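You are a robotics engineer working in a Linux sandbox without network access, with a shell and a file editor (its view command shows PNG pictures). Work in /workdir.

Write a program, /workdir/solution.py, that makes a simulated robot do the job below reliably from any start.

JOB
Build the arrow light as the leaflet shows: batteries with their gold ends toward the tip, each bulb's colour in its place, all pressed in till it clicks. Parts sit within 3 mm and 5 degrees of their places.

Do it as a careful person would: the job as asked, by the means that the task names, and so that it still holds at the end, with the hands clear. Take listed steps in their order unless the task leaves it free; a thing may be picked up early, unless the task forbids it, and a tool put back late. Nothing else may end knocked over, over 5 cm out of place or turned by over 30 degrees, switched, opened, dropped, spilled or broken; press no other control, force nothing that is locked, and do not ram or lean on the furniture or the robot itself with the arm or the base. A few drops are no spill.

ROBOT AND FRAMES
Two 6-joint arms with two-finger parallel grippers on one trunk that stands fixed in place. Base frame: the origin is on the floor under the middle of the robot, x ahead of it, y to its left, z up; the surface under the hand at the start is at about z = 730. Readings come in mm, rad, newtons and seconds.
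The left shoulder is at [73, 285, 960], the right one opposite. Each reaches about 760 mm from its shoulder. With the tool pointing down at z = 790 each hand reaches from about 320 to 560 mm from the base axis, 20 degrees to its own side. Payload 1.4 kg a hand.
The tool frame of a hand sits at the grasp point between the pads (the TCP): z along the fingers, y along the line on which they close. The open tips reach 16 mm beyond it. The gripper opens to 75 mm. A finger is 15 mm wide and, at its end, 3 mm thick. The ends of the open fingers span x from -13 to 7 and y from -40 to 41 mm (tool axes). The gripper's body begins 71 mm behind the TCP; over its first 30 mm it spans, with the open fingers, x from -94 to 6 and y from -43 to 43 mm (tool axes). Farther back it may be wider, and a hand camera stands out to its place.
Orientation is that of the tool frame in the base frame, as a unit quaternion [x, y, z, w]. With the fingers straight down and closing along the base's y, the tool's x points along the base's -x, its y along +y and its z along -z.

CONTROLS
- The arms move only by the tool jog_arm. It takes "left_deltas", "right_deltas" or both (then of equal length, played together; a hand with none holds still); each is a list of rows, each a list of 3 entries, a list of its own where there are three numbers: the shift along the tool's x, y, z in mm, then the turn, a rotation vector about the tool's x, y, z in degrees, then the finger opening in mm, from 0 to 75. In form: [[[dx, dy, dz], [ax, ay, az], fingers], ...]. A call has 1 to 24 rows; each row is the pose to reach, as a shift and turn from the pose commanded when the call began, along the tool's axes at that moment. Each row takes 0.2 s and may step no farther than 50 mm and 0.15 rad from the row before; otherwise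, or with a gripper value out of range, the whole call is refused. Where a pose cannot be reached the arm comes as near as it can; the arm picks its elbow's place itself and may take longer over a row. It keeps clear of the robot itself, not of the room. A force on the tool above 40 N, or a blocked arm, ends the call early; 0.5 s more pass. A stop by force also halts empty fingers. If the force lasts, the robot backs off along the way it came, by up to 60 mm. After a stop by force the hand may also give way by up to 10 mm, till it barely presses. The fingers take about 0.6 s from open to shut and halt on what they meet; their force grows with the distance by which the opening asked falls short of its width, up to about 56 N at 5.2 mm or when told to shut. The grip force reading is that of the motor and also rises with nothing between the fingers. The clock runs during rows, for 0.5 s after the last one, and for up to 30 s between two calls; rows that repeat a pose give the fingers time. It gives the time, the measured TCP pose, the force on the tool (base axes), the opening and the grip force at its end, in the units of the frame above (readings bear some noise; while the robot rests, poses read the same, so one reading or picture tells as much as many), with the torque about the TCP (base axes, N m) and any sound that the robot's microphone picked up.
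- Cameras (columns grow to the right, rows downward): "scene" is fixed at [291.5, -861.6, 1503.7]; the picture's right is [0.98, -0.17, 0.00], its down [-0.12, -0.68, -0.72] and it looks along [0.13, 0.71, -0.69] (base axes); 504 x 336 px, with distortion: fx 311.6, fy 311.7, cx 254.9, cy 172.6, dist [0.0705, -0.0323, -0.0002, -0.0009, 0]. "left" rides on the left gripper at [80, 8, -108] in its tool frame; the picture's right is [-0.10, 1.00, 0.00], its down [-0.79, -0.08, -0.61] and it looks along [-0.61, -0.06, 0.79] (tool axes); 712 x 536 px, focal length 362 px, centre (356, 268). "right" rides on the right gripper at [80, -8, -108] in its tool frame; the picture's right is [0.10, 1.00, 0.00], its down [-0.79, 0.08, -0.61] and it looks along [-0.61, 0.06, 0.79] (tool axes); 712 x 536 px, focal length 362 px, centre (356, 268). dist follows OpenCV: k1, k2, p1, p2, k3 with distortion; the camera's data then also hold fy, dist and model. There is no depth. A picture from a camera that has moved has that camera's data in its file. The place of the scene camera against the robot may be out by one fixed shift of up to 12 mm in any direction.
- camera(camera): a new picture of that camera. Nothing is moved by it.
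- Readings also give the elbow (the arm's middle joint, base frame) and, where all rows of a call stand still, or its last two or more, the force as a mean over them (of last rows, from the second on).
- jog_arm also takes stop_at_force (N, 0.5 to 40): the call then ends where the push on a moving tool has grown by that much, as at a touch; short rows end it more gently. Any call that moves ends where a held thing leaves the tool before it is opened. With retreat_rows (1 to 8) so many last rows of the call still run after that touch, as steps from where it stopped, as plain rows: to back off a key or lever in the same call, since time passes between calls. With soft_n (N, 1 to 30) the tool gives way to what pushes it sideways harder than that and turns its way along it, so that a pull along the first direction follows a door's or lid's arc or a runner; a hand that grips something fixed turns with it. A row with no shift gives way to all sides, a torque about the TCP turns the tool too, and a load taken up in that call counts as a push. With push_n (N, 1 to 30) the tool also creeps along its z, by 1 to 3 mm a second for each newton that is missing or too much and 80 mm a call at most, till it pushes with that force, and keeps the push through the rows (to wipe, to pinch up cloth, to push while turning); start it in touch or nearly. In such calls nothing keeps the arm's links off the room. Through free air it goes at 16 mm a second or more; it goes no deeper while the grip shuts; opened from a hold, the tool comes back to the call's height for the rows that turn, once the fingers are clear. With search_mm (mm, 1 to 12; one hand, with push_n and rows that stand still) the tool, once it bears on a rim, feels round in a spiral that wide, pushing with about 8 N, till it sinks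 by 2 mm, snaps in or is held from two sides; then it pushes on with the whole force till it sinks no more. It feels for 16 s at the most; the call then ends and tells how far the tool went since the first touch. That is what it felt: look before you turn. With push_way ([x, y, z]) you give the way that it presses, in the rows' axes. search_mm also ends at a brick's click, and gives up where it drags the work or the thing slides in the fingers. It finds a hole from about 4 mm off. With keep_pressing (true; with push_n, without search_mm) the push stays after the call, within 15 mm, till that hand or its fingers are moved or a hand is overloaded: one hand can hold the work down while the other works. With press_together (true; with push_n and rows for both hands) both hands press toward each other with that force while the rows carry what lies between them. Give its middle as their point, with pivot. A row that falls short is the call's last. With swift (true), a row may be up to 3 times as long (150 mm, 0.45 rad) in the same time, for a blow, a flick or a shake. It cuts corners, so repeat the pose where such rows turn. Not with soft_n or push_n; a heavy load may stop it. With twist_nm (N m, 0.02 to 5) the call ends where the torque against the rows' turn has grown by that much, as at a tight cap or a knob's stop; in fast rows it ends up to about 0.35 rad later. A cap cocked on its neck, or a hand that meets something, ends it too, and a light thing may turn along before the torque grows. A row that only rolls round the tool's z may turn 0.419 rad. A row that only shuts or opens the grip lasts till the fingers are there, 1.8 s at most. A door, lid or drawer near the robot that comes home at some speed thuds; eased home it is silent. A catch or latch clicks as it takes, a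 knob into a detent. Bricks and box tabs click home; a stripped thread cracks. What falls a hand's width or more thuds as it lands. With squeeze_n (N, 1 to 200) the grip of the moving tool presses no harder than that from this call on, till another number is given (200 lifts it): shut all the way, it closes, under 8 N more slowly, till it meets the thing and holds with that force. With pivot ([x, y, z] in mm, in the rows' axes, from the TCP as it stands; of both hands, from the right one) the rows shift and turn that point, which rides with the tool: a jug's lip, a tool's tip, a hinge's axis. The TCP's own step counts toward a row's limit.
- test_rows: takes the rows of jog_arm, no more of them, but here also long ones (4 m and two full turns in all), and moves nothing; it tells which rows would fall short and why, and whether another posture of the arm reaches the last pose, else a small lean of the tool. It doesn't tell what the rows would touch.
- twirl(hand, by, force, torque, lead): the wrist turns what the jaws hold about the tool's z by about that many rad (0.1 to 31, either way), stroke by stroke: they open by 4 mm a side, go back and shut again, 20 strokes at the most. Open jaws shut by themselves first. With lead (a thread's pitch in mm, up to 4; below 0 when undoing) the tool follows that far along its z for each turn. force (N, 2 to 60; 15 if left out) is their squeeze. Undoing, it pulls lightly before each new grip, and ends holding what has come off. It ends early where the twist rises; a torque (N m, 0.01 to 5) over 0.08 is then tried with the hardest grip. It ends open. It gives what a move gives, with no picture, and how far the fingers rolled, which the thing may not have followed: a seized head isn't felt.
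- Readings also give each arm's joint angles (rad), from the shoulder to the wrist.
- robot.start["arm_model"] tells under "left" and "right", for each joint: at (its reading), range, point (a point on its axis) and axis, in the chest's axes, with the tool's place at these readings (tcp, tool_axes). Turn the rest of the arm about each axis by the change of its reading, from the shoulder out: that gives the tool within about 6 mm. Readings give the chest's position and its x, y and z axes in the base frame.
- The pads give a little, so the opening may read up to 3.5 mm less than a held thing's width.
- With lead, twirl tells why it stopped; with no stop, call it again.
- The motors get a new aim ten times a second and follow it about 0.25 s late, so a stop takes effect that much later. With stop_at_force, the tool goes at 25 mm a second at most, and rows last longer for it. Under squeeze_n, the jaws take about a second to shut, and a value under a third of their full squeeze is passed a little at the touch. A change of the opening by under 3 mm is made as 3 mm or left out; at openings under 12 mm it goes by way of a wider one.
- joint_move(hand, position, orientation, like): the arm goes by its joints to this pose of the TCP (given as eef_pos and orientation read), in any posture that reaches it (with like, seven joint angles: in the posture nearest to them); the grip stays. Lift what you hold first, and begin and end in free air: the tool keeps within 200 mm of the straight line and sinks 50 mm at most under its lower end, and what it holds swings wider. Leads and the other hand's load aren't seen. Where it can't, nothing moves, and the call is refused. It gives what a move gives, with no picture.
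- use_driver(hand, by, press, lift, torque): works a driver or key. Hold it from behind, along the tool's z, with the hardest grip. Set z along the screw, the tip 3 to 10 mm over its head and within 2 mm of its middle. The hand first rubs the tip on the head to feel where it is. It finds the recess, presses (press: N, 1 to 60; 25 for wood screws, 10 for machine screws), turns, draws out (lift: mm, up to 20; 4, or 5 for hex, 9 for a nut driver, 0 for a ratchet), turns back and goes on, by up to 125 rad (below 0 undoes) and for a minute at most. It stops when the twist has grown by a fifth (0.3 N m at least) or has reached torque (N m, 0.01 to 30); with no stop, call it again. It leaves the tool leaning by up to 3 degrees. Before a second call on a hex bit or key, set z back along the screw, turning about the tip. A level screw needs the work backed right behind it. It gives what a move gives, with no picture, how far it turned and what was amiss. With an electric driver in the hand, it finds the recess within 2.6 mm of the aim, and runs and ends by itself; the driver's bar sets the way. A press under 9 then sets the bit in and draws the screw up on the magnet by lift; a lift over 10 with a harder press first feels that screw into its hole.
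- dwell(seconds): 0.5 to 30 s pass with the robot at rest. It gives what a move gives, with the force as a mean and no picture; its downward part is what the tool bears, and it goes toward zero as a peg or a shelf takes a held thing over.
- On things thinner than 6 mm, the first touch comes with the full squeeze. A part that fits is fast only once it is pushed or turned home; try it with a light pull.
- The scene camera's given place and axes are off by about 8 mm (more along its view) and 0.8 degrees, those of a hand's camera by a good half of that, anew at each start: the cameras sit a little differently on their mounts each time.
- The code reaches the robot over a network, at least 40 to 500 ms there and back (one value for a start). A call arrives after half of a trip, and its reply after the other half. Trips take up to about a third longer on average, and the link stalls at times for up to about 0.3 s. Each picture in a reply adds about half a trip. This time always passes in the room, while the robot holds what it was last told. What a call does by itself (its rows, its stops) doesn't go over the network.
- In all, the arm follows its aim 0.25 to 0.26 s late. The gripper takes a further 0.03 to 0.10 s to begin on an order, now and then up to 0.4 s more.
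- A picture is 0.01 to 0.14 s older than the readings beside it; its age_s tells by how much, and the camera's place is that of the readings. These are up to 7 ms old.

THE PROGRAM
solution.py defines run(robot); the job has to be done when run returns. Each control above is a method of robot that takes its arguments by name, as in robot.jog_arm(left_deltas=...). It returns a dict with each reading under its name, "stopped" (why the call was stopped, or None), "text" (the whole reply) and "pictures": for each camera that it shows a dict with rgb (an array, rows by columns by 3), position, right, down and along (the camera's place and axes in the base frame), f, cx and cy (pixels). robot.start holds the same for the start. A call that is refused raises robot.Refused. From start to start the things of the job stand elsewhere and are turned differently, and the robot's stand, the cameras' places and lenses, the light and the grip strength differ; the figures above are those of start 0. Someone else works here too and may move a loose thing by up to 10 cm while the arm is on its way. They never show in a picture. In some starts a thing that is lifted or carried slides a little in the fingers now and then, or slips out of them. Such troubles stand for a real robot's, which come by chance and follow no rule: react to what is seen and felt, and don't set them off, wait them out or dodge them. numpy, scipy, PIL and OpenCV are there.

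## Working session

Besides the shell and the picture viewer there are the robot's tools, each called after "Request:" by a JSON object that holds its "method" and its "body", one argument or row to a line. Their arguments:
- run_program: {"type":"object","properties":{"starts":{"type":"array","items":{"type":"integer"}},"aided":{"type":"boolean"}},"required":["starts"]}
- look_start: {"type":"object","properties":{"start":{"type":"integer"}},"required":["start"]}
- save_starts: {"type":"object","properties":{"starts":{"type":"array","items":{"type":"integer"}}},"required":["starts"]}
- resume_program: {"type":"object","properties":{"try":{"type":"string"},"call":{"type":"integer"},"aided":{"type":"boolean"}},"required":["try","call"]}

Start 0 reads:
clock: 0.0
left_eef_pos: [275.4, 1.7, 952.8]
left_orientation: [0.008, 1.0, -0.004, 0.012]
left_ft_force: [-0.3, -0.2, -0.2]
left_wrist_torque: [-0.01, 0.01, -0.01]
left_gripper_width: 75.1
left_grip_force: 0.1
left_joint angles: [0.862, 0.466, 0.0, 1.353, 1.302, 1.585, 0.846]
left_elbow: [149.9, 195.2, 1196.1]
right_eef_pos: [195.8, -524.7, 1006.8]
right_orientation: [0.005, 1.0, -0.005, -0.008]
right_ft_force: [0.6, 0.5, 0.3]
right_wrist_torque: [0.03, -0.02, 0.0]
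right_gripper_width: 75.1
right_grip_force: 0.1
right_joint angles: [-0.885, 0.068, 0.0, 1.653, 1.422, 1.59, -0.874]
right_elbow: [83.9, -328.8, 1223.1]
chest position: [0.1, -0.1, 960.0]
chest axes: [[1.0, -0.0004, 0.0], [0.0004, 1.0, 0.0], [0.0, 0.0, 1.0]]
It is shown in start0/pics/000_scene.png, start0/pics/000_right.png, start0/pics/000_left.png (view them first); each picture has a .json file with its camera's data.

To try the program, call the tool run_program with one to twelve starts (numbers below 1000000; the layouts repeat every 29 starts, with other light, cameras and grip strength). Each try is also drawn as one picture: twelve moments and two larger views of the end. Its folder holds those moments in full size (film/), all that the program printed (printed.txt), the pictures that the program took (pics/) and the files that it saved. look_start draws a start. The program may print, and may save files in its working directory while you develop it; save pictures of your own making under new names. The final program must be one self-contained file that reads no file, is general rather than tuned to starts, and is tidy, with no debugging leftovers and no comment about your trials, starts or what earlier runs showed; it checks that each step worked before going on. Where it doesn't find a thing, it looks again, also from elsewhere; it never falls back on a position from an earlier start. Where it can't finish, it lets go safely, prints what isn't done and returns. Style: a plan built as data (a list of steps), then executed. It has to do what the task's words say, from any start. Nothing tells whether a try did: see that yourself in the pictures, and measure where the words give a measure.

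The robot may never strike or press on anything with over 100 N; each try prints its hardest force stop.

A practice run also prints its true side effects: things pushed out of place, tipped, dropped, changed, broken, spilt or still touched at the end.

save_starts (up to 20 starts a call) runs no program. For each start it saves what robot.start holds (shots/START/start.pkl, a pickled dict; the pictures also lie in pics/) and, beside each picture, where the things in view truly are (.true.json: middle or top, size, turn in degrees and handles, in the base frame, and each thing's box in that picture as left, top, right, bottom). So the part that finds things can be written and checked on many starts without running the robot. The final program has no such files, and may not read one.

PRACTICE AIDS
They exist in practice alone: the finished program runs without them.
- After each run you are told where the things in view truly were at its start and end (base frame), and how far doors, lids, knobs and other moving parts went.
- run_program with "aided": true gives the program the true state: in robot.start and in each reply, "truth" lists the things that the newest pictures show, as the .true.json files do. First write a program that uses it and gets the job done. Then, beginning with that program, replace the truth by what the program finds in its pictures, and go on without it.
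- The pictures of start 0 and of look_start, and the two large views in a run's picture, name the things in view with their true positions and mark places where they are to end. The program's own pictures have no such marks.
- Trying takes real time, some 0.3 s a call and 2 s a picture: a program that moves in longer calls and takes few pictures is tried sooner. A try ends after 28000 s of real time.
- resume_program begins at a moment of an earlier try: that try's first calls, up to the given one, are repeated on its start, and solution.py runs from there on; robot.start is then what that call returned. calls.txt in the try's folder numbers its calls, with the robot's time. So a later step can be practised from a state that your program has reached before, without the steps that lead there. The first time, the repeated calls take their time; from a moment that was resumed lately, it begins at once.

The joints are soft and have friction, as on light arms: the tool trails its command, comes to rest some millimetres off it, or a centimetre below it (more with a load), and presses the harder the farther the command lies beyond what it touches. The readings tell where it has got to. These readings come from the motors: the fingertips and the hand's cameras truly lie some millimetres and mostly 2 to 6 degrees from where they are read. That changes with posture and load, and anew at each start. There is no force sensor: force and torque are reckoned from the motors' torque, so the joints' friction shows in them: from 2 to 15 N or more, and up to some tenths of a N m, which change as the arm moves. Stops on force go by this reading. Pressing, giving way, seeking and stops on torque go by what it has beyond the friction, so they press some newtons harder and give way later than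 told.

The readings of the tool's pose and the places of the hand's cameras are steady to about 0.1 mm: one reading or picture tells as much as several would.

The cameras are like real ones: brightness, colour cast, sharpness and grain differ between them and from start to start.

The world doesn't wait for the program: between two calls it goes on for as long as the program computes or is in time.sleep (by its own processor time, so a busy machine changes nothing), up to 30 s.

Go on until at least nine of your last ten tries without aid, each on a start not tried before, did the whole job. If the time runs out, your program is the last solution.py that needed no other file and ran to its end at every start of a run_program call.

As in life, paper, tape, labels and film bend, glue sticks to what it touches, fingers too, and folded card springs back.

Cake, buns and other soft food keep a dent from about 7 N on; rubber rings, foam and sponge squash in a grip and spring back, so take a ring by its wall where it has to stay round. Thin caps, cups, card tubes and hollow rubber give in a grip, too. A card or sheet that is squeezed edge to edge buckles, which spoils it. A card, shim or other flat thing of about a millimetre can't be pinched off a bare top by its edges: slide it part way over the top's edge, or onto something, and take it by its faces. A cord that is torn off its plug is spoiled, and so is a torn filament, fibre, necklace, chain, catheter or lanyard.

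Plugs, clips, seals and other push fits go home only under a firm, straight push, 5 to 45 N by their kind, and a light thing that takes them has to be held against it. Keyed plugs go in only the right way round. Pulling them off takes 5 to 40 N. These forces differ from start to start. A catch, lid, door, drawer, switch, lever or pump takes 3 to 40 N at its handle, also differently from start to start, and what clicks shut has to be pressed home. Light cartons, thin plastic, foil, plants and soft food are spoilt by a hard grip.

```bash
cd /workdir; ls -laR . | head -50; cat start0/pics/*.json; nproc; free -g; python3 -c "import cv2, scipy, numpy, sys; print(cv2.__version__, scipy.__version__, numpy.__version__, sys.version)"; pip list 2>/dev/null
```

```text
.:
total 16
drwxr-xr-x  4 agent agent 4096 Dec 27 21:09 .
drwxr-xr-x 22 root  root  4096 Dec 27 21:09 ..
drwxr-xr-x  2 agent agent 4096 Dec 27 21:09 pics
drwxr-xr-x  3 agent agent 4096 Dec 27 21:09 start0

./pics:
total 8
drwxr-xr-x 2 agent agent 4096 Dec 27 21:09 .
drwxr-xr-x 4 agent agent 4096 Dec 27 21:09 ..

./start0:
total 12
drwxr-xr-x 3 agent agent 4096 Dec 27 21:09 .
drwxr-xr-x 4 agent agent 4096 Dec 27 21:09 ..
drwxr-xr-x 2 agent agent 4096 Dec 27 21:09 pics

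./start0/pics:
total 1408
drwxr-xr-x 2 agent agent   4096 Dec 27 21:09 .
drwxr-xr-x 3 agent agent   4096 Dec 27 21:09 ..
-rw-r--r-- 1 agent agent    196 Jan  1  1970 000_left.json
-rw-r--r-- 1 agent agent 574670 Jan  1  1970 000_left.png
-rw-r--r-- 1 agent agent    196 Jan  1  1970 000_right.json
-rw-r--r-- 1 agent agent 524517 Jan  1  1970 000_right.png
-rw-r--r-- 1 agent agent    277 Jan  1  1970 000_scene.json
-rw-r--r-- 1 agent agent 312942 Jan  1  1970 000_scene.png
{"position": [192.8, 12.3, 1059.1], "right": [0.113, 0.9936, -0.0032], "down": [0.7711, -0.0857, 0.6309], "along": [0.6266, -0.0738, -0.7758], "f": 361.8, "cx": 356.0, "cy": 268.0, "age_s": 0.062}{"position": [117.5, -529.9, 1115.0], "right": [-0.087, 0.9962, -0.0074], "down": [0.7988, 0.0742, 0.597], "along": [0.5953, 0.0461, -0.8022], "f": 361.8, "cx": 356.0, "cy": 268.0, "age_s": 0.073}{"position": [291.5, -861.6, 1503.7], "right": [0.9846, -0.1748, 0.0], "down": [-0.1214, -0.6839, -0.7194], "along": [0.1257, 0.7083, -0.6946], "f": 311.6, "cx": 254.9, "cy": 172.6, "fy": 311.7, "dist": [0.0705, -0.0323, -0.0002, -0.0009, 0], "model": "radial", "age_s": 0.078}2
               total        used        free      shared  buff/cache   available
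Mem:               3           0           3           0           0           3
Swap:              0           0           0
4.12.0 1.16.1 2.3.5 3.13.15 (main, Aug  5 2026, 12:25:43) [GCC 15.3.0]
```

View /workdir/start0/pics/000_scene.png

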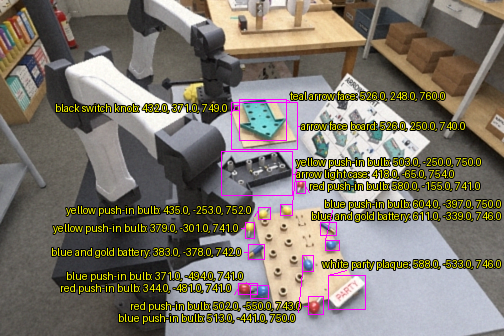

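View /workdir/start0/pics/000_left.png

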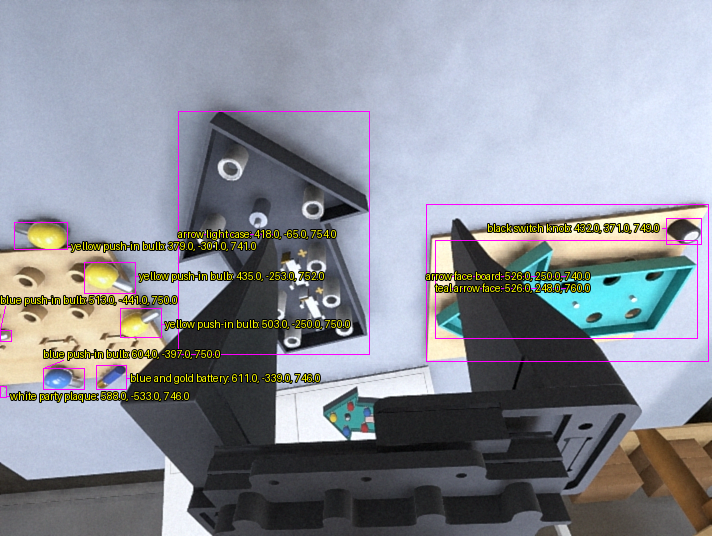

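View /workdir/start0/pics/000_right.png

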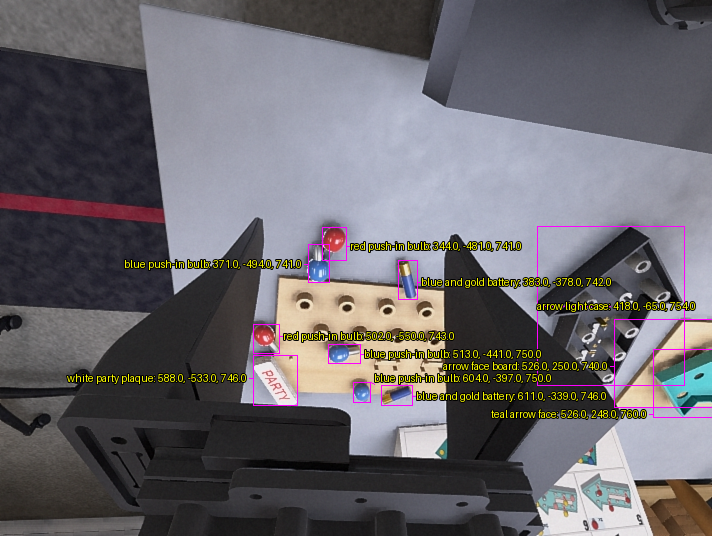

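Request:
{"method": "save_starts", "body": {
  "starts": [0,1,2,3,4,5,6,7,8,9,10,11,12,13,14,15,16,17,18,19]
}}

```text
shots/0: start.pkl, pics/000_scene.true.json, pics/000_right.true.json, pics/000_left.true.json
shots/1: start.pkl, pics/000_scene.true.json, pics/000_right.true.json, pics/000_left.true.json
shots/2: start.pkl, pics/000_scene.true.json, pics/000_right.true.json, pics/000_left.true.json
shots/3: start.pkl, pics/000_scene.true.json, pics/000_right.true.json, pics/000_left.true.json
shots/4: start.pkl, pics/000_scene.true.json, pics/000_right.true.json, pics/000_left.true.json
shots/5: start.pkl, pics/000_scene.true.json, pics/000_right.true.json, pics/000_left.true.json
shots/6: start.pkl, pics/000_scene.true.json, pics/000_right.true.json, pics/000_left.true.json
shots/7: start.pkl, pics/000_scene.true.json, pics/000_right.true.json, pics/000_left.true.json
shots/8: start.pkl, pics/000_scene.true.json, pics/000_right.true.json, pics/000_left.true.json
shots/9: start.pkl, pics/000_scene.true.json, pics/000_right.true.json, pics/000_left.true.json
shots/10: start.pkl, pics/000_scene.true.json, pics/000_right.true.json, pics/000_left.true.json
shots/11: start.pkl, pics/000_scene.true.json, pics/000_right.true.json, pics/000_left.true.json
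shots/12: start.pkl, pics/000_scene.true.json, pics/000_right.true.json, pics/000_left.true.json
shots/13: start.pkl, pics/000_scene.true.json, pics/000_right.true.json, pics/000_left.true.json
shots/14: start.pkl, pics/000_scene.true.json, pics/000_right.true.json, pics/000_left.true.json
shots/15: start.pkl, pics/000_scene.true.json, pics/000_right.true.json, pics/000_left.true.json
shots/16: start.pkl, pics/000_scene.true.json, pics/000_right.true.json, pics/000_left.true.json
shots/17: start.pkl, pics/000_scene.true.json, pics/000_right.true.json, pics/000_left.true.json
shots/18: start.pkl, pics/000_scene.true.json, pics/000_right.true.json, pics/000_left.true.json
shots/19: start.pkl, pics/000_scene.true.json, pics/000_right.true.json, pics/000_left.true.json
```

Request:
{"method": "save_starts", "body": {
  "starts": [20,21,22,23,24,25,26,27,28]
}}

```text
shots/20: start.pkl, pics/000_scene.true.json, pics/000_right.true.json, pics/000_left.true.json
shots/21: start.pkl, pics/000_scene.true.json, pics/000_right.true.json, pics/000_left.true.json
shots/22: start.pkl, pics/000_scene.true.json, pics/000_right.true.json, pics/000_left.true.json
shots/23: start.pkl, pics/000_scene.true.json, pics/000_right.true.json, pics/000_left.true.json
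shots/24: start.pkl, pics/000_scene.true.json, pics/000_right.true.json, pics/000_left.true.json
shots/25: start.pkl, pics/000_scene.true.json, pics/000_right.true.json, pics/000_left.true.json
shots/26: start.pkl, pics/000_scene.true.json, pics/000_right.true.json, pics/000_left.true.json
shots/27: start.pkl, pics/000_scene.true.json, pics/000_right.true.json, pics/000_left.true.json
shots/28: start.pkl, pics/000_scene.true.json, pics/000_right.true.json, pics/000_left.true.json
```

```bash
cd /workdir; ls -R shots/0; cat shots/0/pics/000_scene.true.json; python3 -c "
import pickle
d=pickle.load(open('shots/0/start.pkl','rb'))
for k,v in d.items():
    if k=='pictures':
        for c,p in v.items(): print(c,{a:(b if a!='rgb' else b.shape) for a,b in p.items()})
    else: print(k,repr(v))
"
```

```text
shots/0:
pics
start.pkl

shots/0/pics:
000_left.json
000_left.png
000_left.true.json
000_right.json
000_right.png
000_right.true.json
000_scene.json
000_scene.png
000_scene.true.json
{"time_s": 0.0, "things": [{"name": "arrow light case", "centre": [418.0, -65.0, 754.0], "size": [285.0, 200.0, 48.0], "yaw": -168.0, "tilt": 0, "foot_top_z": [730.0, 778.0], "box": [221, 151, 292, 195]}, {"name": "teal arrow face", "centre": [526.0, 248.0, 760.0], "size": [285.0, 200.0, 18.0], "yaw": -87.0, "tilt": 0, "foot_top_z": [751.0, 769.0], "box": [239, 99, 286, 140]}, {"name": "white party plaque", "centre": [588.0, -533.0, 746.0], "size": [104.0, 28.0, 14.0], "yaw": 26.0, "tilt": 0, "foot_top_z": [739.0, 753.0], "box": [328, 275, 365, 309]}, {"name": "black switch knob", "centre": [432.0, 371.0, 749.0], "size": [22.0, 22.0, 20.0], "yaw": -87.0, "tilt": 0, "foot_top_z": [739.0, 759.0], "box": [234, 105, 239, 110]}, {"name": "blue and gold battery", "centre": [611.0, -339.0, 746.0],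 "size": [50.0, 14.0, 14.0], "yaw": -54.0, "tilt": 0, "foot_top_z": [739.0, 753.0], "box": [320, 222, 336, 235]}, {"name": "blue and gold battery", "centre": [383.0, -378.0, 742.0], "size": [50.0, 14.0, 14.0], "yaw": -156.0, "tilt": 15, "foot_top_z": [729.0, 756.0], "box": [248, 244, 264, 259]}, {"name": "red push-in bulb", "centre": [502.0, -550.0, 743.0], "size": [26.0, 26.0, 47.0], "yaw": -61.0, "tilt": 95, "foot_top_z": [723.0, 763.0], "box": [308, 296, 323, 314]}, {"name": "yellow push-in bulb", "centre": [435.0, -253.0, 752.0], "size": [26.0, 26.0, 47.0], "yaw": -40.0, "tilt": 90, "foot_top_z": [739.0, 765.0], "box": [258, 207, 270, 219]}, {"name": "blue push-in bulb", "centre": [371.0, -494.0, 741.0], "size": [26.0, 26.0, 47.0], "yaw": 141.0, "tilt": 75, "foot_top_z": [720.0, 762.0], "box": [250, 285, 268, 298]}, {"name": "red push-in bulb", "centre": [344.0, -481.0, 741.0], "size": [26.0, 26.0, 47.0], "yaw": 77.0, "tilt": 75, "foot_top_z": [720.0, 762.0], "box": [238, 283, 257, 294]}, {"name": "yellow push-in bulb", "centre": [379.0, -301.0, 741.0], "size": [26.0, 26.0, 47.0], "yaw": -150.0, "tilt": 75, "foot_top_z": [720.0, 762.0], "box": [245, 222, 254, 238]}, {"name": "blue push-in bulb", "centre": [604.0, -397.0, 750.0], "size": [26.0, 26.0, 47.0], "yaw": -24.0, "tilt": 75, "foot_top_z": [729.0, 771.0], "box": [325, 240, 339, 250]}, {"name": "red push-in bulb", "centre": [580.0, -155.0, 741.0], "size": [26.0, 26.0, 47.0], "yaw": 61.0, "tilt": 74, "foot_top_z": [722.0, 760.0], "box": [296, 181, 305, 193]}, {"name": "yellow push-in bulb", "centre": [503.0, -250.0, 750.0], "size": [26.0, 26.0, 47.0], "yaw": 63.0, "tilt": 75, "foot_top_z": [729.0, 771.0], "box": [280, 204, 292, 215]}, {"name": "blue push-in bulb", "centre": [513.0, -441.0, 750.0], "size": [26.0,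 26.0, 47.0], "yaw": 43.0, "tilt": 75, "foot_top_z": [729.0, 771.0], "box": [302, 255, 313, 271]}, {"name": "arrow face board", "centre": [526.0, 250.0, 740.0], "size": [300.0, 220.0, 21.0], "yaw": -87.0, "tilt": 0, "foot_top_z": [730.0, 751.0], "box": [231, 102, 297, 149]}]}stopped None
text 'clock: 0.0\nleft_eef_pos: [275.4, 1.7, 952.8]\nleft_orientation: [0.008, 1.0, -0.004, 0.012]\nleft_ft_force: [-0.3, -0.2, -0.2]\nleft_wrist_torque: [-0.01, 0.01, -0.01]\nleft_gripper_width: 75.1\nleft_grip_force: 0.1\nleft_joint angles: [0.862, 0.466, 0.0, 1.353, 1.302, 1.585, 0.846]\nleft_elbow: [149.9, 195.2, 1196.1]\nright_eef_pos: [195.8, -524.7, 1006.8]\nright_orientation: [0.005, 1.0, -0.005, -0.008]\nright_ft_force: [0.6, 0.5, 0.3]\nright_wrist_torque: [0.03, -0.02, 0.0]\nright_gripper_width: 75.1\nright_grip_force: 0.1\nright_joint angles: [-0.885, 0.068, 0.0, 1.653, 1.422, 1.59, -0.874]\nright_elbow: [83.9, -328.8, 1223.1]\nchest position: [0.1, -0.1, 960.0]\nchest axes: [[1.0, -0.0004, 0.0], [0.0004, 1.0, 0.0], [0.0, 0.0, 1.0]]'
clock 0.0
left_eef_pos [275.4, 1.7, 952.8]
left_orientation [0.008, 1.0, -0.004, 0.012]
left_ft_force [-0.3, -0.2, -0.2]
left_wrist_torque [-0.01, 0.01, -0.01]
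left_gripper_width 75.1
left_grip_force 0.1
left_joint angles [0.862, 0.466, 0.0, 1.353, 1.302, 1.585, 0.846]
left_elbow [149.9, 195.2, 1196.1]
right_eef_pos [195.8, -524.7, 1006.8]
right_orientation [0.005, 1.0, -0.005, -0.008]
right_ft_force [0.6, 0.5, 0.3]
right_wrist_torque [0.03, -0.02, 0.0]
right_gripper_width 75.1
right_grip_force 0.1
right_joint angles [-0.885, 0.068, 0.0, 1.653, 1.422, 1.59, -0.874]
right_elbow [83.9, -328.8, 1223.1]
chest position [0.1, -0.1, 960.0]
chest axes [[1.0, -0.0004, 0.0], [0.0004, 1.0, 0.0], [0.0, 0.0, 1.0]]
scene {'position': array([ 291.5, -861.6, 1503.7]), 'right': array([ 0.9846, -0.1748,  0.    ]), 'down': array([-0.1214, -0.6839, -0.7194]), 'along': array([ 0.1257,  0.7083, -0.6946]), 'f': 311.6, 'cx': 254.9, 'cy': 172.6, 'fy': 311.7, 'dist': array([ 0.0705, -0.0323, -0.0002, -0.0009,  0.    ]), 'model': 'radial', 'age_s': 0.078, 'rgb': (336, 504, 3)}
right {'position': array([ 117.5, -529.9, 1115. ]), 'right': array([-0.087 ,  0.9962, -0.0074]), 'down': array([0.7988, 0.0742, 0.597 ]), 'along': array([ 0.5953,  0.0461, -0.8022]), 'f': 361.8, 'cx': 356.0, 'cy': 268.0, 'age_s': 0.073, 'rgb': (536, 712, 3)}
left {'position': array([ 192.8,   12.3, 1059.1]), 'right': array([ 0.113 ,  0.9936, -0.0032]), 'down': array([ 0.7711, -0.0857,  0.6309]), 'along': array([ 0.6266, -0.0738, -0.7758]), 'f': 361.8, 'cx': 356.0, 'cy': 268.0, 'age_s': 0.062, 'rgb': (536, 712, 3)}
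arm_model {'left': {'at': [0.86219, 0.4653, 0.00017, 1.35246, 1.30202, 1.58493, 0.84683], 'range': [[-2.58309, 3.01942], [-1.53589, 2.05949], [0.0, 0.0], [0.03491, 3.05433], [-1.53589, 1.53589], [0.03491, 3.10669], [-2.05949, 2.05949]], 'point': [[60.0, 300.0, -40.9], [73.0, 284.8, 0.0], [73.0, 284.8, 0.0], [150.1, 194.9, 235.9], [314.2, 3.4, 234.2], [341.0, -27.8, 161.1], [316.2, 1.9, 125.0]], 'axis': [[0.0, 0.0, -1.0], [0.7593, 0.6508, 0.0], [0.0, 0.0, 0.0], [0.7593, 0.6508, 0.0], [0.7593, 0.6508, 0.0], [0.6506, -0.7591, 0.0218], [-0.0249, 0.0073, 0.9997]], 'slides': [False, False, False, False, False, False, False], 'tcp': [275.5, 1.6, -7.1], 'tool_axes': [[-0.9996, 0.0151, -0.025], [0.0152, 0.9999, -0.007], [0.0249, -0.0073, -0.9997]]}, 'right': {'at': [-0.88471, 0.06737, 0.0, 1.65352, 1.42332, 1.58999, -0.87441], 'range': [[-2.58309, 3.01942], [-1.53589, 2.05949], [0.0, 0.0], [0.03491, 3.05433], [-1.53589, 1.53589], [0.03491, 3.10669], [-2.05949, 2.05949]], 'point': [[60.0, -300.0, -40.9], [72.7, -315.5, 0.0], [72.7, -315.5, 0.0], [83.9, -329.2, 263.4], [243.1, -523.6, 286.1], [268.0, -554.0, 212.0], [242.4, -523.8, 176.8]], 'axis': [[0.0, 0.0, 1.0], [0.7737, 0.6336, 0.0], [0.0, 0.0, 0.0], [0.7737, 0.6336, 0.0], [0.7737, 0.6336, 0.0], [-0.6336, 0.7737, 0.0025], [-0.0165, -0.0103, -0.9998]], 'slides': [False, False, False, False, False, False, False], 'tcp': [196.2, -524.7, 46.6], 'tool_axes': [[-0.9998, 0.0103, 0.0164], [0.0102, 0.9999, -0.0105], [-0.0165, -0.0103, -0.9998]]}}
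```

```bash
cd /workdir; mkdir -p v; cat > up.py <<'E'
import sys,cv2
# up.py in out scale [x0 y0 x1 y1]
im=cv2.imread(sys.argv[1]); s=float(sys.argv[3])
if len(sys.argv)>4:
    x0,y0,x1,y1=map(int,sys.argv[4:8]); im=im[y0:y1,x0:x1]
cv2.imwrite(sys.argv[2],cv2.resize(im,None,fx=s,fy=s,interpolation=cv2.INTER_CUBIC))
E
python3 up.py shots/0/pics/000_scene.png v/a.png 4 190 60 450 336; python3 up.py shots/0/pics/000_left.png v/b.png 2;python3 up.py shots/0/pics/000_right.png v/c.png 2
python3 - <<'E'
import cv2,numpy as np
for k,rng in enumerate([range(0,12),range(12,24),range(24,29)]):
    ims=[cv2.imread(f'shots/{i}/pics/000_scene.png') for i in rng]
    while len(ims)%3: ims.append(ims[0]*0)
    cv2.imwrite(f'v/m{k}.png',np.vstack([np.hstack(ims[i:i+3]) for i in range(0,len(ims),3)]))
E
```

```text
(no output)
```

View /workdir/v/a.png

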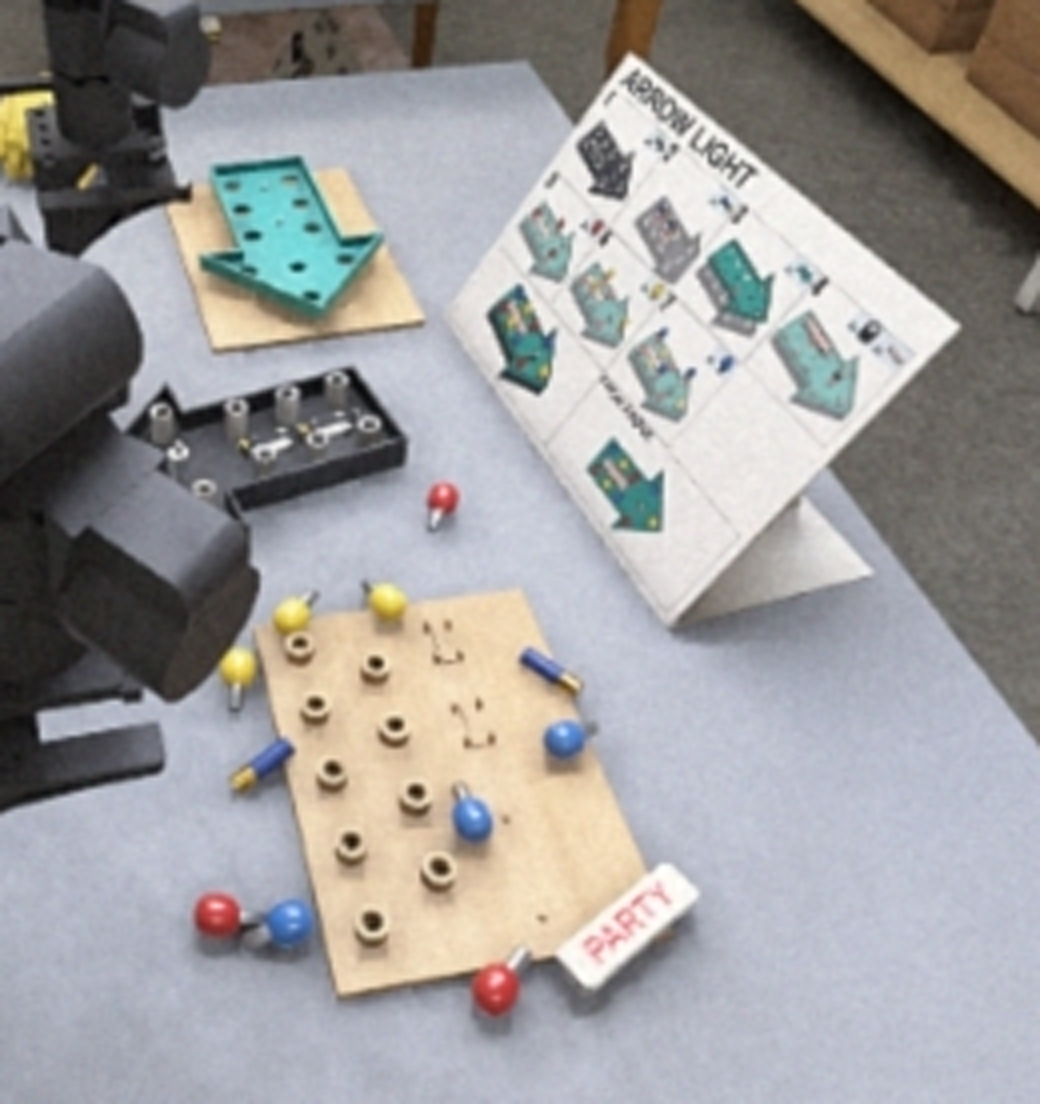

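View /workdir/v/b.png

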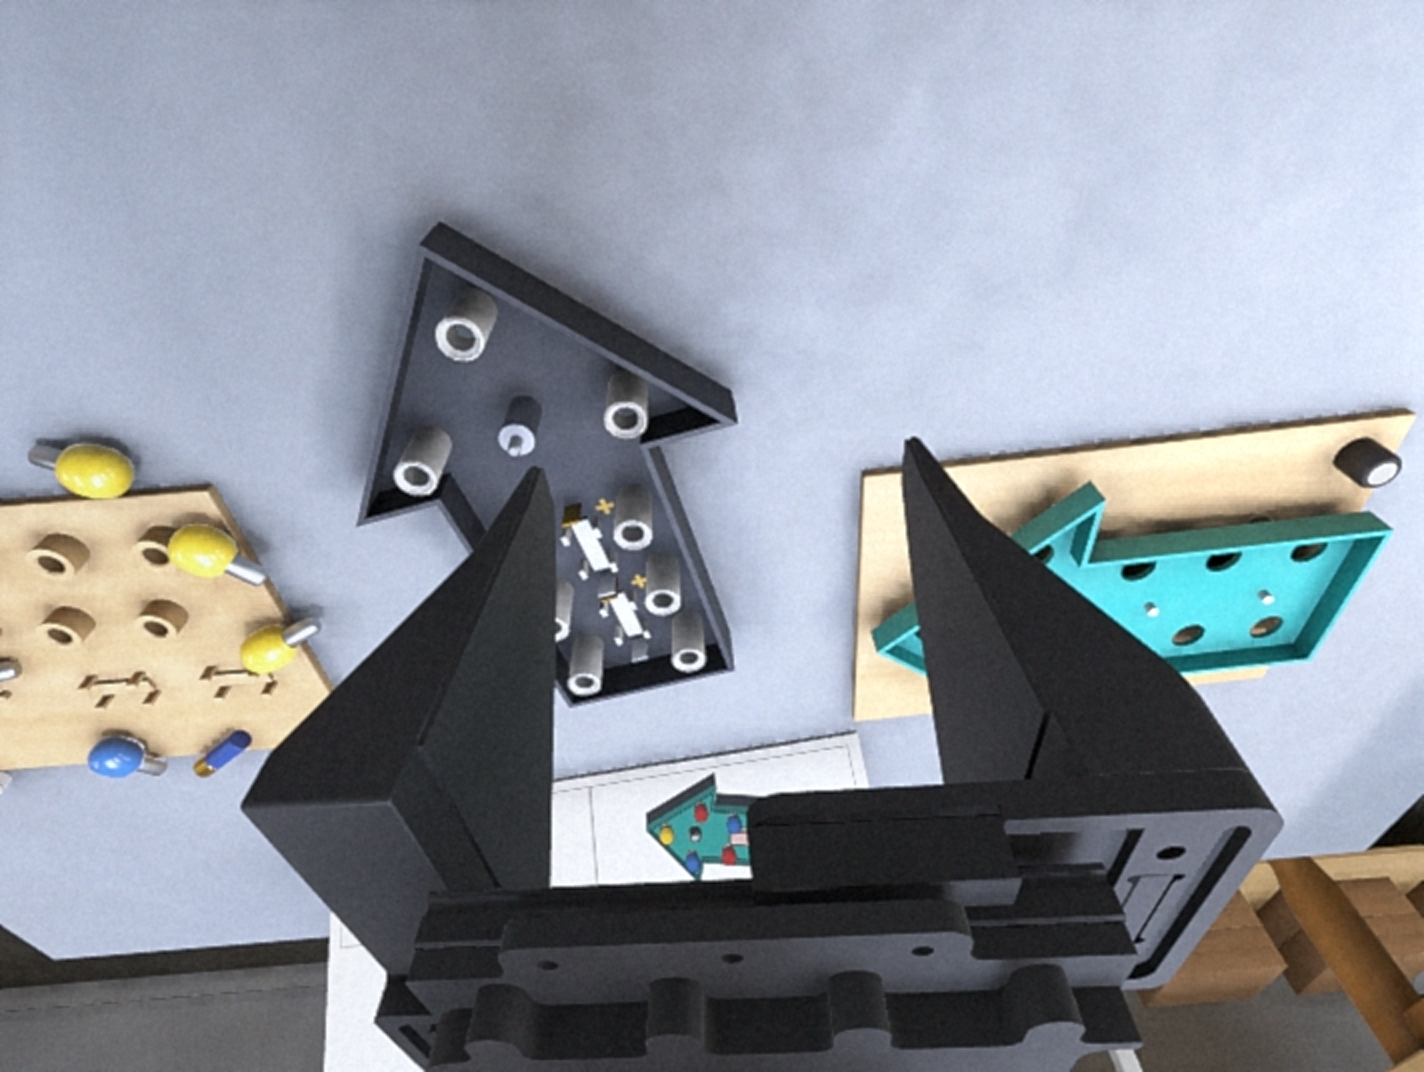

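View /workdir/v/m0.png

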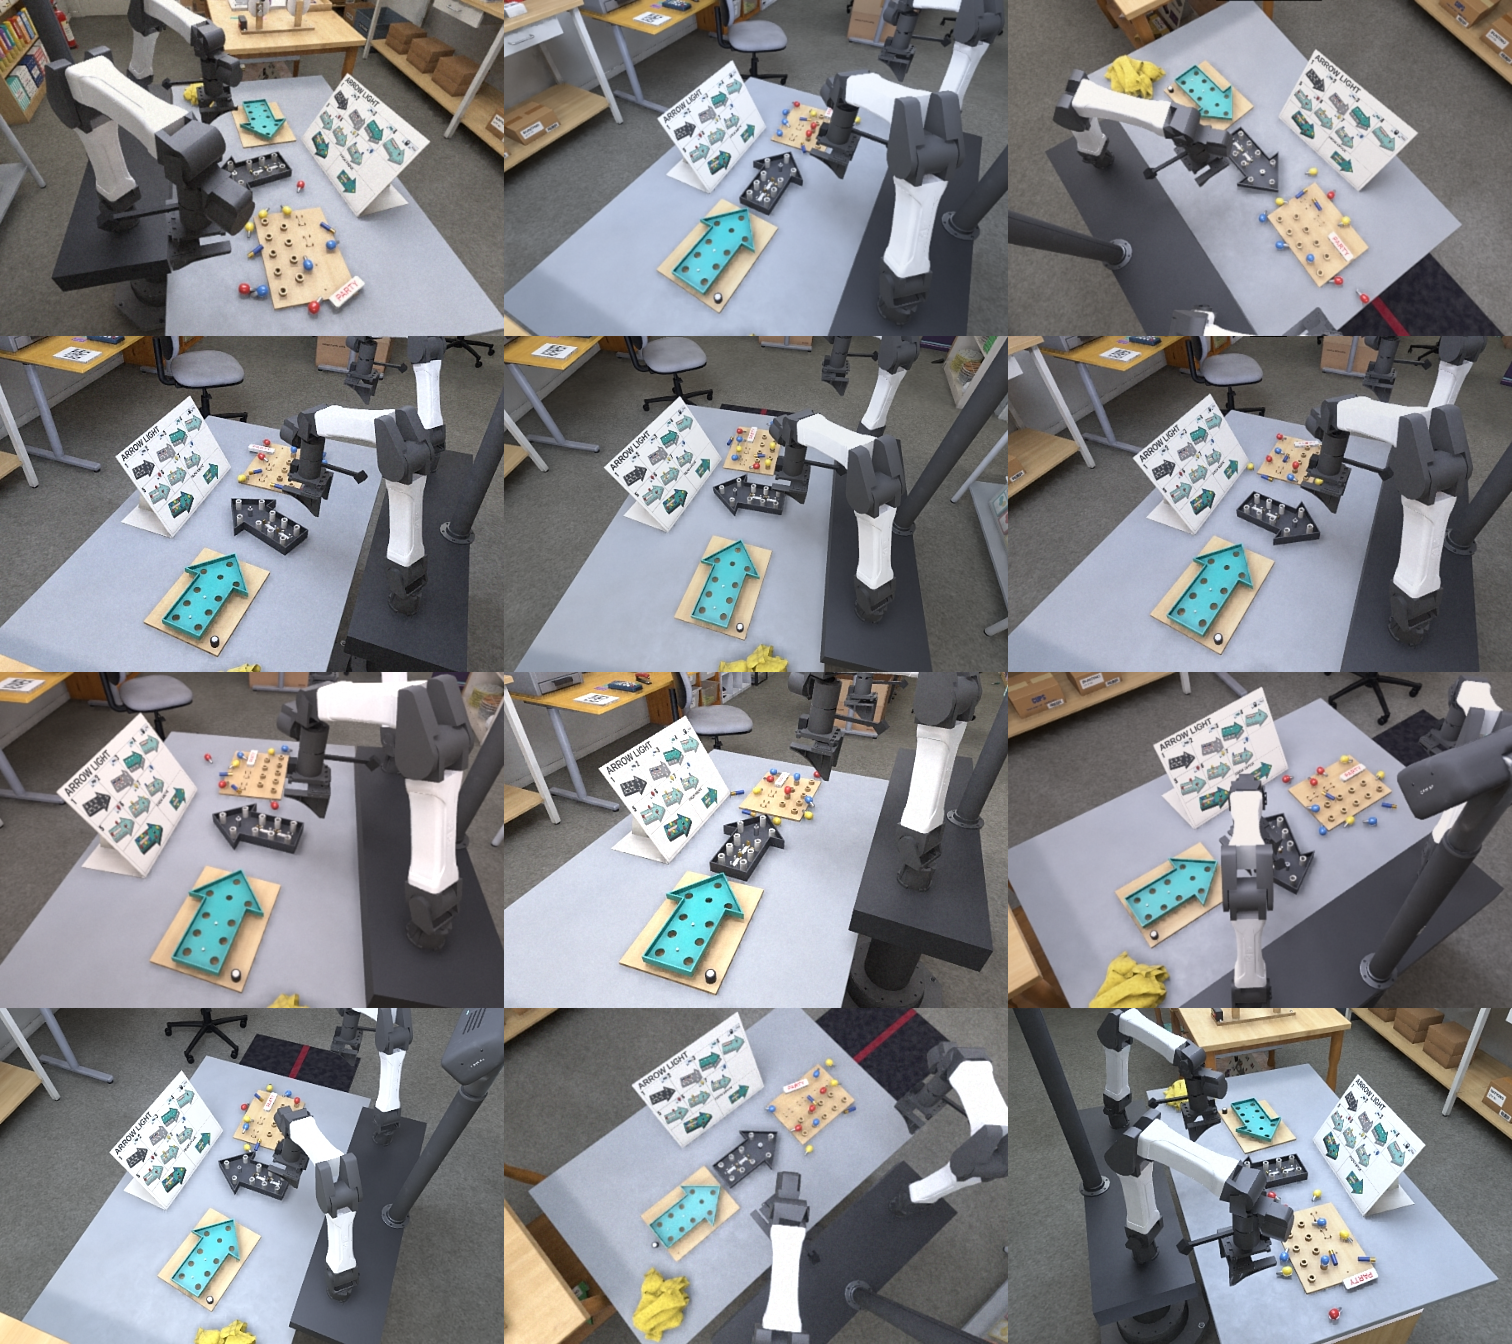

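View /workdir/v/m1.png

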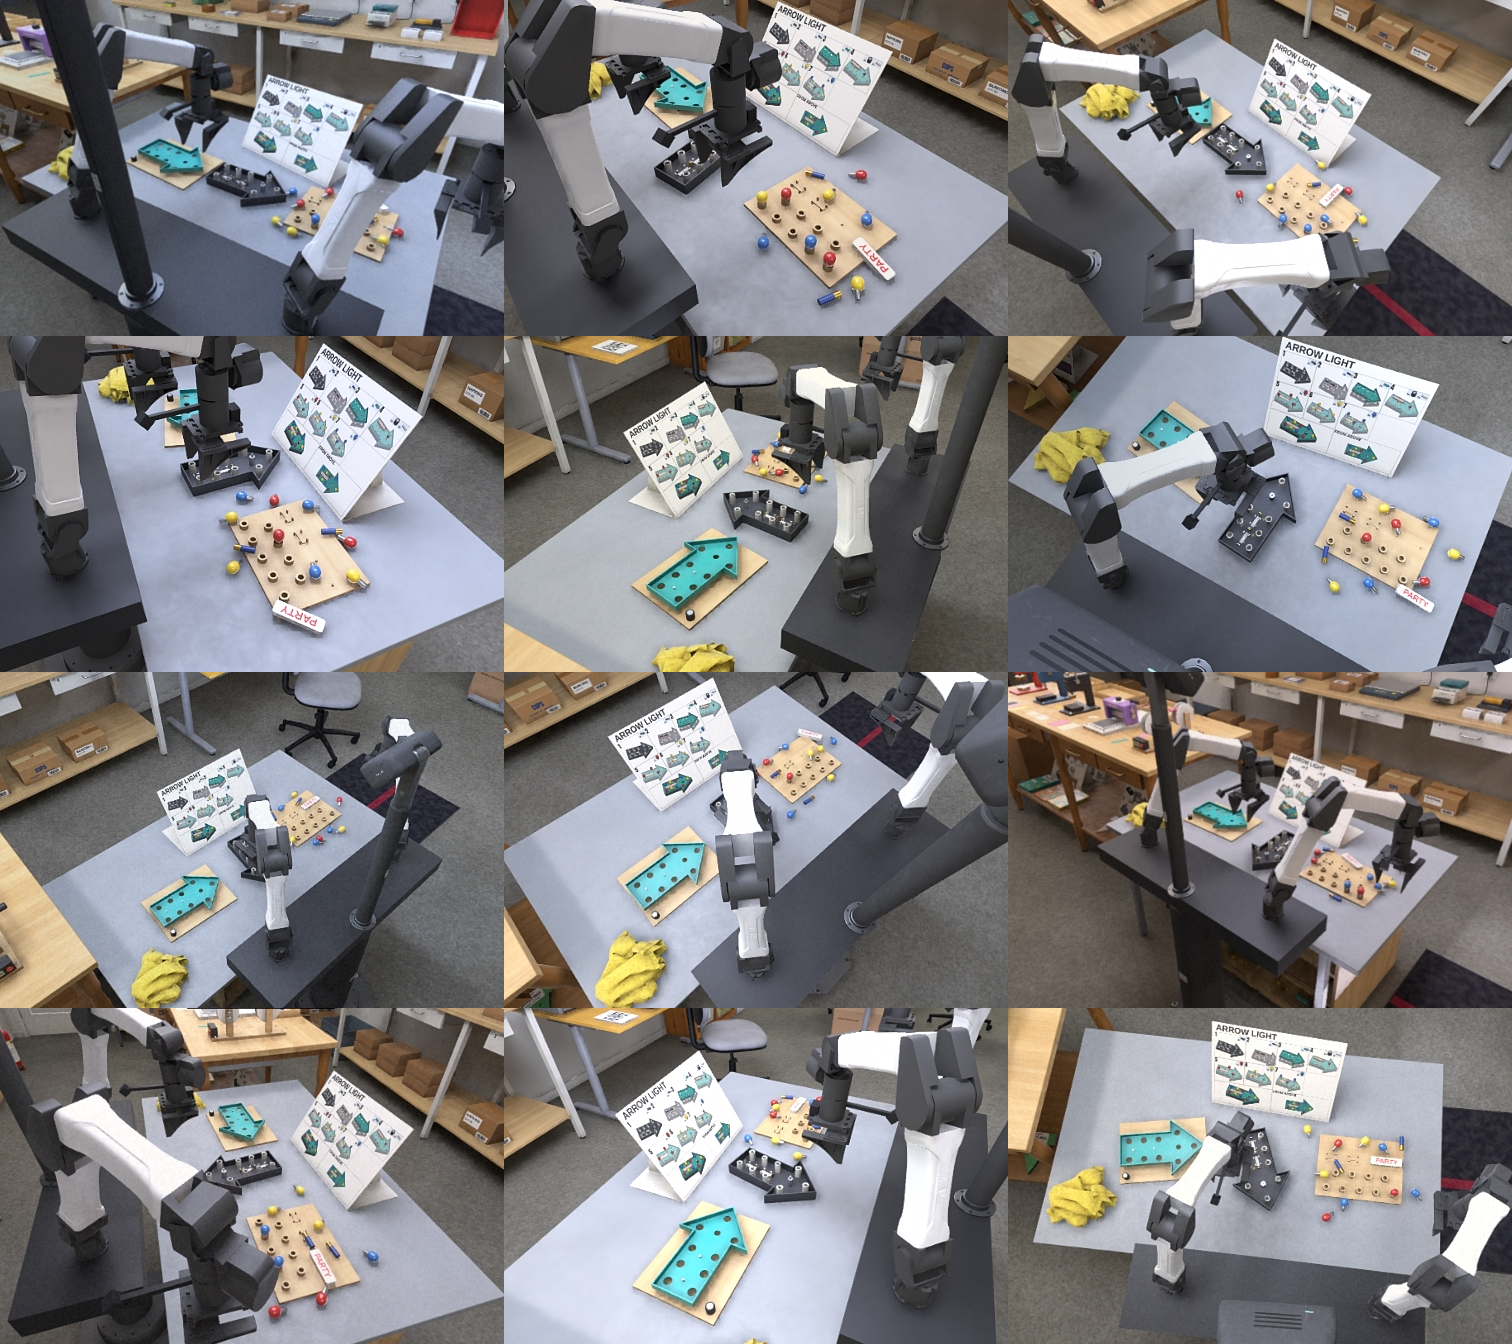

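```bash
cd /workdir; cat > truth.py <<'E'
import json,glob
def things(s):
    out=[]
    for c in ('scene','left','right'):
        for t in json.load(open(f'/workdir/shots/{s}/pics/000_{c}.true.json'))['things']:
            if not any(t['name']==o['name'] and t['centre']==o['centre'] for o in out): out.append(t)
    return out
E
python3 - <<'E'
from truth import *
import pickle,numpy as np
names=set()
for s in range(29):
    T=things(s); d=pickle.load(open(f'shots/{s}/start.pkl','rb'))
    f=lambda n:[ (tuple(int(x) for x in t['centre']),int(t['yaw']),t['tilt']) for t in T if n in t['name']]
    print(s,len(T),'case',f('case'),'face',f('teal'),'knob',f('knob'),'plq',f('plaque'),'bat',f('battery'))
    names|={(t['name'],tuple(t['size'])) for t in T}
print(names)
B=np.array([t['centre']+[t['tilt']] for s in range(29) for t in things(s) if 'bulb' in t['name']])
print(B.min(0),B.max(0)); print(np.unique(B[:,3],return_counts=True)); print(np.unique(B[:,2],return_counts=True))
for s in range(0,29,4):
    d=pickle.load(open(f'shots/{s}/start.pkl','rb')); print(d['left_eef_pos'],d['right_eef_pos'],d['chest position'],d['chest axes'][0],d['pictures']['left']['f'],d['pictures']['right']['f'],d['pictures']['left'].get('dist'),d['pictures']['scene']['rgb'].shape,d['pictures']['left']['rgb'].shape)
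E
```

```text
0 16 case [((418, -65, 754), -168, 0)] face [((526, 248, 760), -87, 0)] knob [((432, 371, 749), -87, 0)] plq [((588, -533, 746), 26, 0)] bat [((611, -339, 746), -54, 0), ((383, -378, 742), -156, 15)]
1 16 case [((501, -14, 754), -90, 0)] face [((517, 299, 760), -94, 0)] knob [((438, 431, 749), -94, 0)] plq [((464, -501, 746), -86, 0)] bat [((473, -218, 746), -56, 0), ((538, -392, 746), -161, 0)]
2 16 case [((477, 39, 754), -86, 0)] face [((495, 372, 760), -83, 0)] knob [((392, 488, 749), -83, 0)] plq [((540, -380, 746), -90, 0)] bat [((569, -220, 746), 84, 0), ((550, -157, 746), 3, 0)]
3 16 case [((509, 31, 754), -22, 0)] face [((538, 354, 760), -95, 0)] knob [((462, 489, 749), -95, 0)] plq [((661, -368, 746), -179, 0)] bat [((527, -165, 746), -3, 0), ((629, -217, 746), 42, 0)]
4 16 case [((476, -109, 754), 0, 0)] face [((462, 246, 760), -95, 0)] knob [((386, 381, 749), -95, 0)] plq [((540, -480, 746), -90, 0)] bat [((479, -346, 746), 11, 0), ((633, -425, 737), -98, 0)]
5 16 case [((445, 3, 754), 171, 0)] face [((526, 302, 760), -95, 0)] knob [((449, 436, 749), -95, 0)] plq [((494, -450, 746), 28, 0)] bat [((570, -186, 737), 168, 0), ((540, -320, 750), -90, 0)]
6 16 case [((462, -81, 754), -10, 0)] face [((486, 252, 760), -99, 0)] knob [((420, 392, 749), -99, 0)] plq [((540, -480, 746), -90, 0)] bat [((617, -356, 746), -170, 0), ((560, -271, 746), 135, 0)]
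7 16 case [((500, 180, 754), -90, 0)] face [((490, 493, 760), -86, 0)] knob [((393, 614, 749), -86, 0)] plq [((543, -231, 746), -89, 0)] bat [((665, -86, 737), 43, 133), ((571, 20, 737), 177, 68)]
8 16 case [((413, -64, 754), 161, 0)] face [((496, 261, 760), -89, 0)] knob [((406, 388, 749), -89, 0)] plq [((540, -480, 746), -90, 0)] bat [((511, -340, 746), 17, 0), ((359, -485, 737), -139, 93)]
9 16 case [((474, -51, 754), -1, 0)] face [((484, 296, 760), -100, 0)] knob [((420, 437, 749), -100, 0)] plq [((540, -430, 746), -90, 0)] bat [((507, -195, 745), -91, 19), ((596, -437, 746), 150, 0)]
10 16 case [((556, -63, 754), -91, 0)] face [((533, 246, 760), -90, 0)] knob [((523, 419, 740), 88, 0)] plq [((652, -395, 746), -109, 0)] bat [((563, -404, 746), -179, 0), ((433, -493, 737), 72, 0)]
11 16 case [((501, -8, 754), 179, 0)] face [((572, 293, 760), -86, 0)] knob [((475, 413, 749), -86, 0)] plq [((610, -499, 743), -177, 22)] bat [((570, -410, 746), 81, 0), ((660, -448, 746), -22, 0)]
12 16 case [((500, 81, 754), -90, 0)] face [((493, 406, 760), -94, 0)] knob [((416, 540, 749), -94, 0)] plq [((630, -308, 744), -121, 11)] bat [((534, -326, 746), -33, 0), ((629, -222, 744), 175, 17)]
13 16 case [((433, -44, 754), 15, 0)] face [((518, 259, 760), -88, 0)] knob [] plq [((518, -551, 745), 87, 8)] bat [((603, -290, 746), 119, 0), ((385, -555, 737), -14, 0)]
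14 16 case [((547, 41, 754), -88, 0)] face [((560, 352, 760), -90, 0)] knob [((472, 480, 749), -90, 0)] plq [((641, -329, 746), 178, 0)] bat [((554, -469, 737), -39, 135), ((634, -258, 746), 142, 158)]
15 16 case [((492, -15, 754), 1, 0)] face [((477, 288, 760), -104, 0)] knob [((423, 433, 749), -104, 0)] plq [((436, -506, 744), 134, 8)] bat [((403, -304, 746), 143, 0), ((616, -334, 746), -20, 0)]
16 16 case [((450, -10, 754), -4, 0)] face [((469, 283, 760), -101, 0)] knob [((408, 425, 749), -101, 0)] plq [((540, -430, 746), -90, 0)] bat [((631, -335, 743), -175, 15), ((402, -343, 746), 38, 0)]
17 16 case [((415, 78, 754), -5, 0)] face [((482, 382, 760), -99, 0)] knob [((415, 521, 749), -99, 0)] plq [((396, -403, 744), -92, 8)] bat [((515, -150, 746), -92, 0), ((389, -140, 743), -163, 15)]
18 16 case [((458, 29, 754), 173, 0)] face [((490, 351, 760), -93, 0)] knob [((409, 484, 749), -93, 0)] plq [((540, -380, 746), -90, 0)] bat [((595, -195, 746), -21, 0), ((583, -345, 746), 111, 0)]
19 16 case [((458, -17, 754), -176, 0)] face [((478, 302, 760), -89, 0)] knob [((389, 429, 749), -89, 0)] plq [((594, -500, 744), -147, 11)] bat [((540, -245, 750), -90, 0), ((367, -260, 737), -94, 164)]
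20 16 case [((451, 9, 754), -178, 0)] face [((507, 360, 760), -88, 0)] knob [((414, 484, 749), -88, 0)] plq [((600, -269, 746), -110, 0)] bat [((609, -153, 746), -69, 0), ((378, -335, 737), 86, 112)]
21 15 case [((482, 10, 754), -173, 0)] face [((571, 313, 760), -86, 0)] knob [((476, 434, 749), -86, 0)] plq [((590, -430, 746), -90, 0)] bat [((642, -388, 746), 97, 0), ((590, -340, 750), 97, 9)]
22 16 case [((462, -9, 754), 168, 0)] face [((516, 314, 760), -91, 0)] knob [((431, 443, 749), -91, 0)] plq [((540, -437, 746), -93, 0)] bat [((603, -478, 746), 15, 0), ((436, -315, 746), 27, 0)]
23 16 case [((462, 93, 754), -159, 0)] face [((501, 430, 760), -79, 0)] knob [((390, 538, 749), -79, 0)] plq [((540, -330, 746), -90, 0)] bat [((506, -174, 746), -145, 0), ((612, -379, 746), -179, 0)]
24 16 case [((463, -56, 754), 162, 0)] face [((474, 265, 760), -89, 0)] knob [((384, 391, 749), -89, 0)] plq [((564, -455, 746), 86, 0)] bat [((670, -426, 737), 49, 128), ((389, -321, 737), -92, 45)]
25 16 case [((452, -113, 754), -8, 0)] face [((495, 189, 760), -86, 0)] knob [((398, 309, 749), -86, 0)] plq [((540, -530, 746), -90, 0)] bat [((479, -495, 746), -30, 0), ((540, -420, 750), -90, 0)]
26 16 case [((511, 41, 754), -89, 0)] face [((498, 355, 760), -93, 0)] knob [((418, 487, 749), -93, 0)] plq [((601, -392, 746), 60, 0)] bat [((469, -485, 737), 146, 23), ((571, -155, 746), -177, 0)]
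27 16 case [((414, 63, 754), 8, 0)] face [((516, 354, 760), -92, 0)] knob [] plq [((540, -380, 746), -90, 0)] bat [((381, -286, 737), 89, 68), ((617, -286, 746), -27, 0)]
28 16 case [((500, 30, 754), -90, 0)] face [((491, 353, 760), -83, 0)] knob [((388, 469, 749), -83, 0)] plq [((604, -364, 746), 81, 0)] bat [((542, -326, 746), -1, 0), ((540, -270, 750), -90, 0)]
{('teal arrow face', (285.0, 200.0, 18.0)), ('blue and gold battery', (50.0, 14.0, 14.0)), ('arrow face board', (300.0, 220.0, 21.0)), ('arrow light case', (285.0, 200.0, 48.0)), ('yellow push-in bulb', (26.0, 26.0, 47.0)), ('white party plaque', (104.0, 28.0, 14.0)), ('black switch knob', (22.0, 22.0, 20.0)), ('bulb board', (290.0, 220.0, 23.0)), ('blue push-in bulb', (26.0, 26.0, 47.0)), ('red push-in bulb', (26.0, 26.0, 47.0))}
[ 301. -599.  741.    0.] [732.  35. 762.  98.]
(array([ 0., 66., 69., 70., 74., 75., 81., 84., 90., 91., 93., 94., 95.,
       96., 97., 98.]), array([ 49,   1,   1,   4,  20, 158,   1,   1,   9,   1,   1,   2,   3,
        16,   4,   1]))
(array([741., 743., 744., 745., 750., 751., 752., 762.]), array([101,  29,   4,   1,  94,   1,   5,  37]))
[275.4, 1.7, 952.8] [195.8, -524.7, 1006.8] [0.1, -0.1, 960.0] [1.0, -0.0004, 0.0] 361.8 361.8 None (336, 504, 3) (536, 712, 3)
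[273.1, 10.9, 952.7] [191.6, -527.9, 995.5] [-0.1, 0.0, 959.9] [1.0, -0.0004, 0.0] 361.8 361.8 None (336, 504, 3) (536, 712, 3)
[321.9, 84.9, 952.4] [266.8, -584.9, 953.1] [-0.0, -0.0, 959.8] [1.0, -0.0004, 0.0] 361.8 361.8 None (336, 504, 3) (536, 712, 3)
[354.6, 178.6, 949.6] [327.6, -519.0, 950.6] [-0.1, -0.1, 959.9] [1.0, 0.0, 0.0] 361.8 361.8 None (336, 504, 3) (536, 712, 3)
[266.5, 47.9, 990.7] [225.5, -501.1, 1001.3] [-0.1, 0.0, 960.0] [1.0, -0.0004, 0.0] 361.8 361.8 None (336, 504, 3) (536, 712, 3)
[324.2, 74.8, 952.4] [311.2, -546.7, 952.4] [0.0, 0.1, 960.1] [1.0, -0.0004, 0.0] 361.8 361.8 None (336, 504, 3) (536, 712, 3)
[275.5, 18.2, 953.0] [223.1, -611.3, 952.3] [-0.1, 0.1, 960.1] [1.0, -0.0004, 0.0] 361.8 361.8 None (336, 504, 3) (536, 712, 3)
[311.3, 119.2, 988.9] [299.4, -554.2, 950.0] [-0.2, 0.1, 960.1] [1.0, -0.0004, 0.0] 361.8 361.8 None (336, 504, 3) (536, 712, 3)
```

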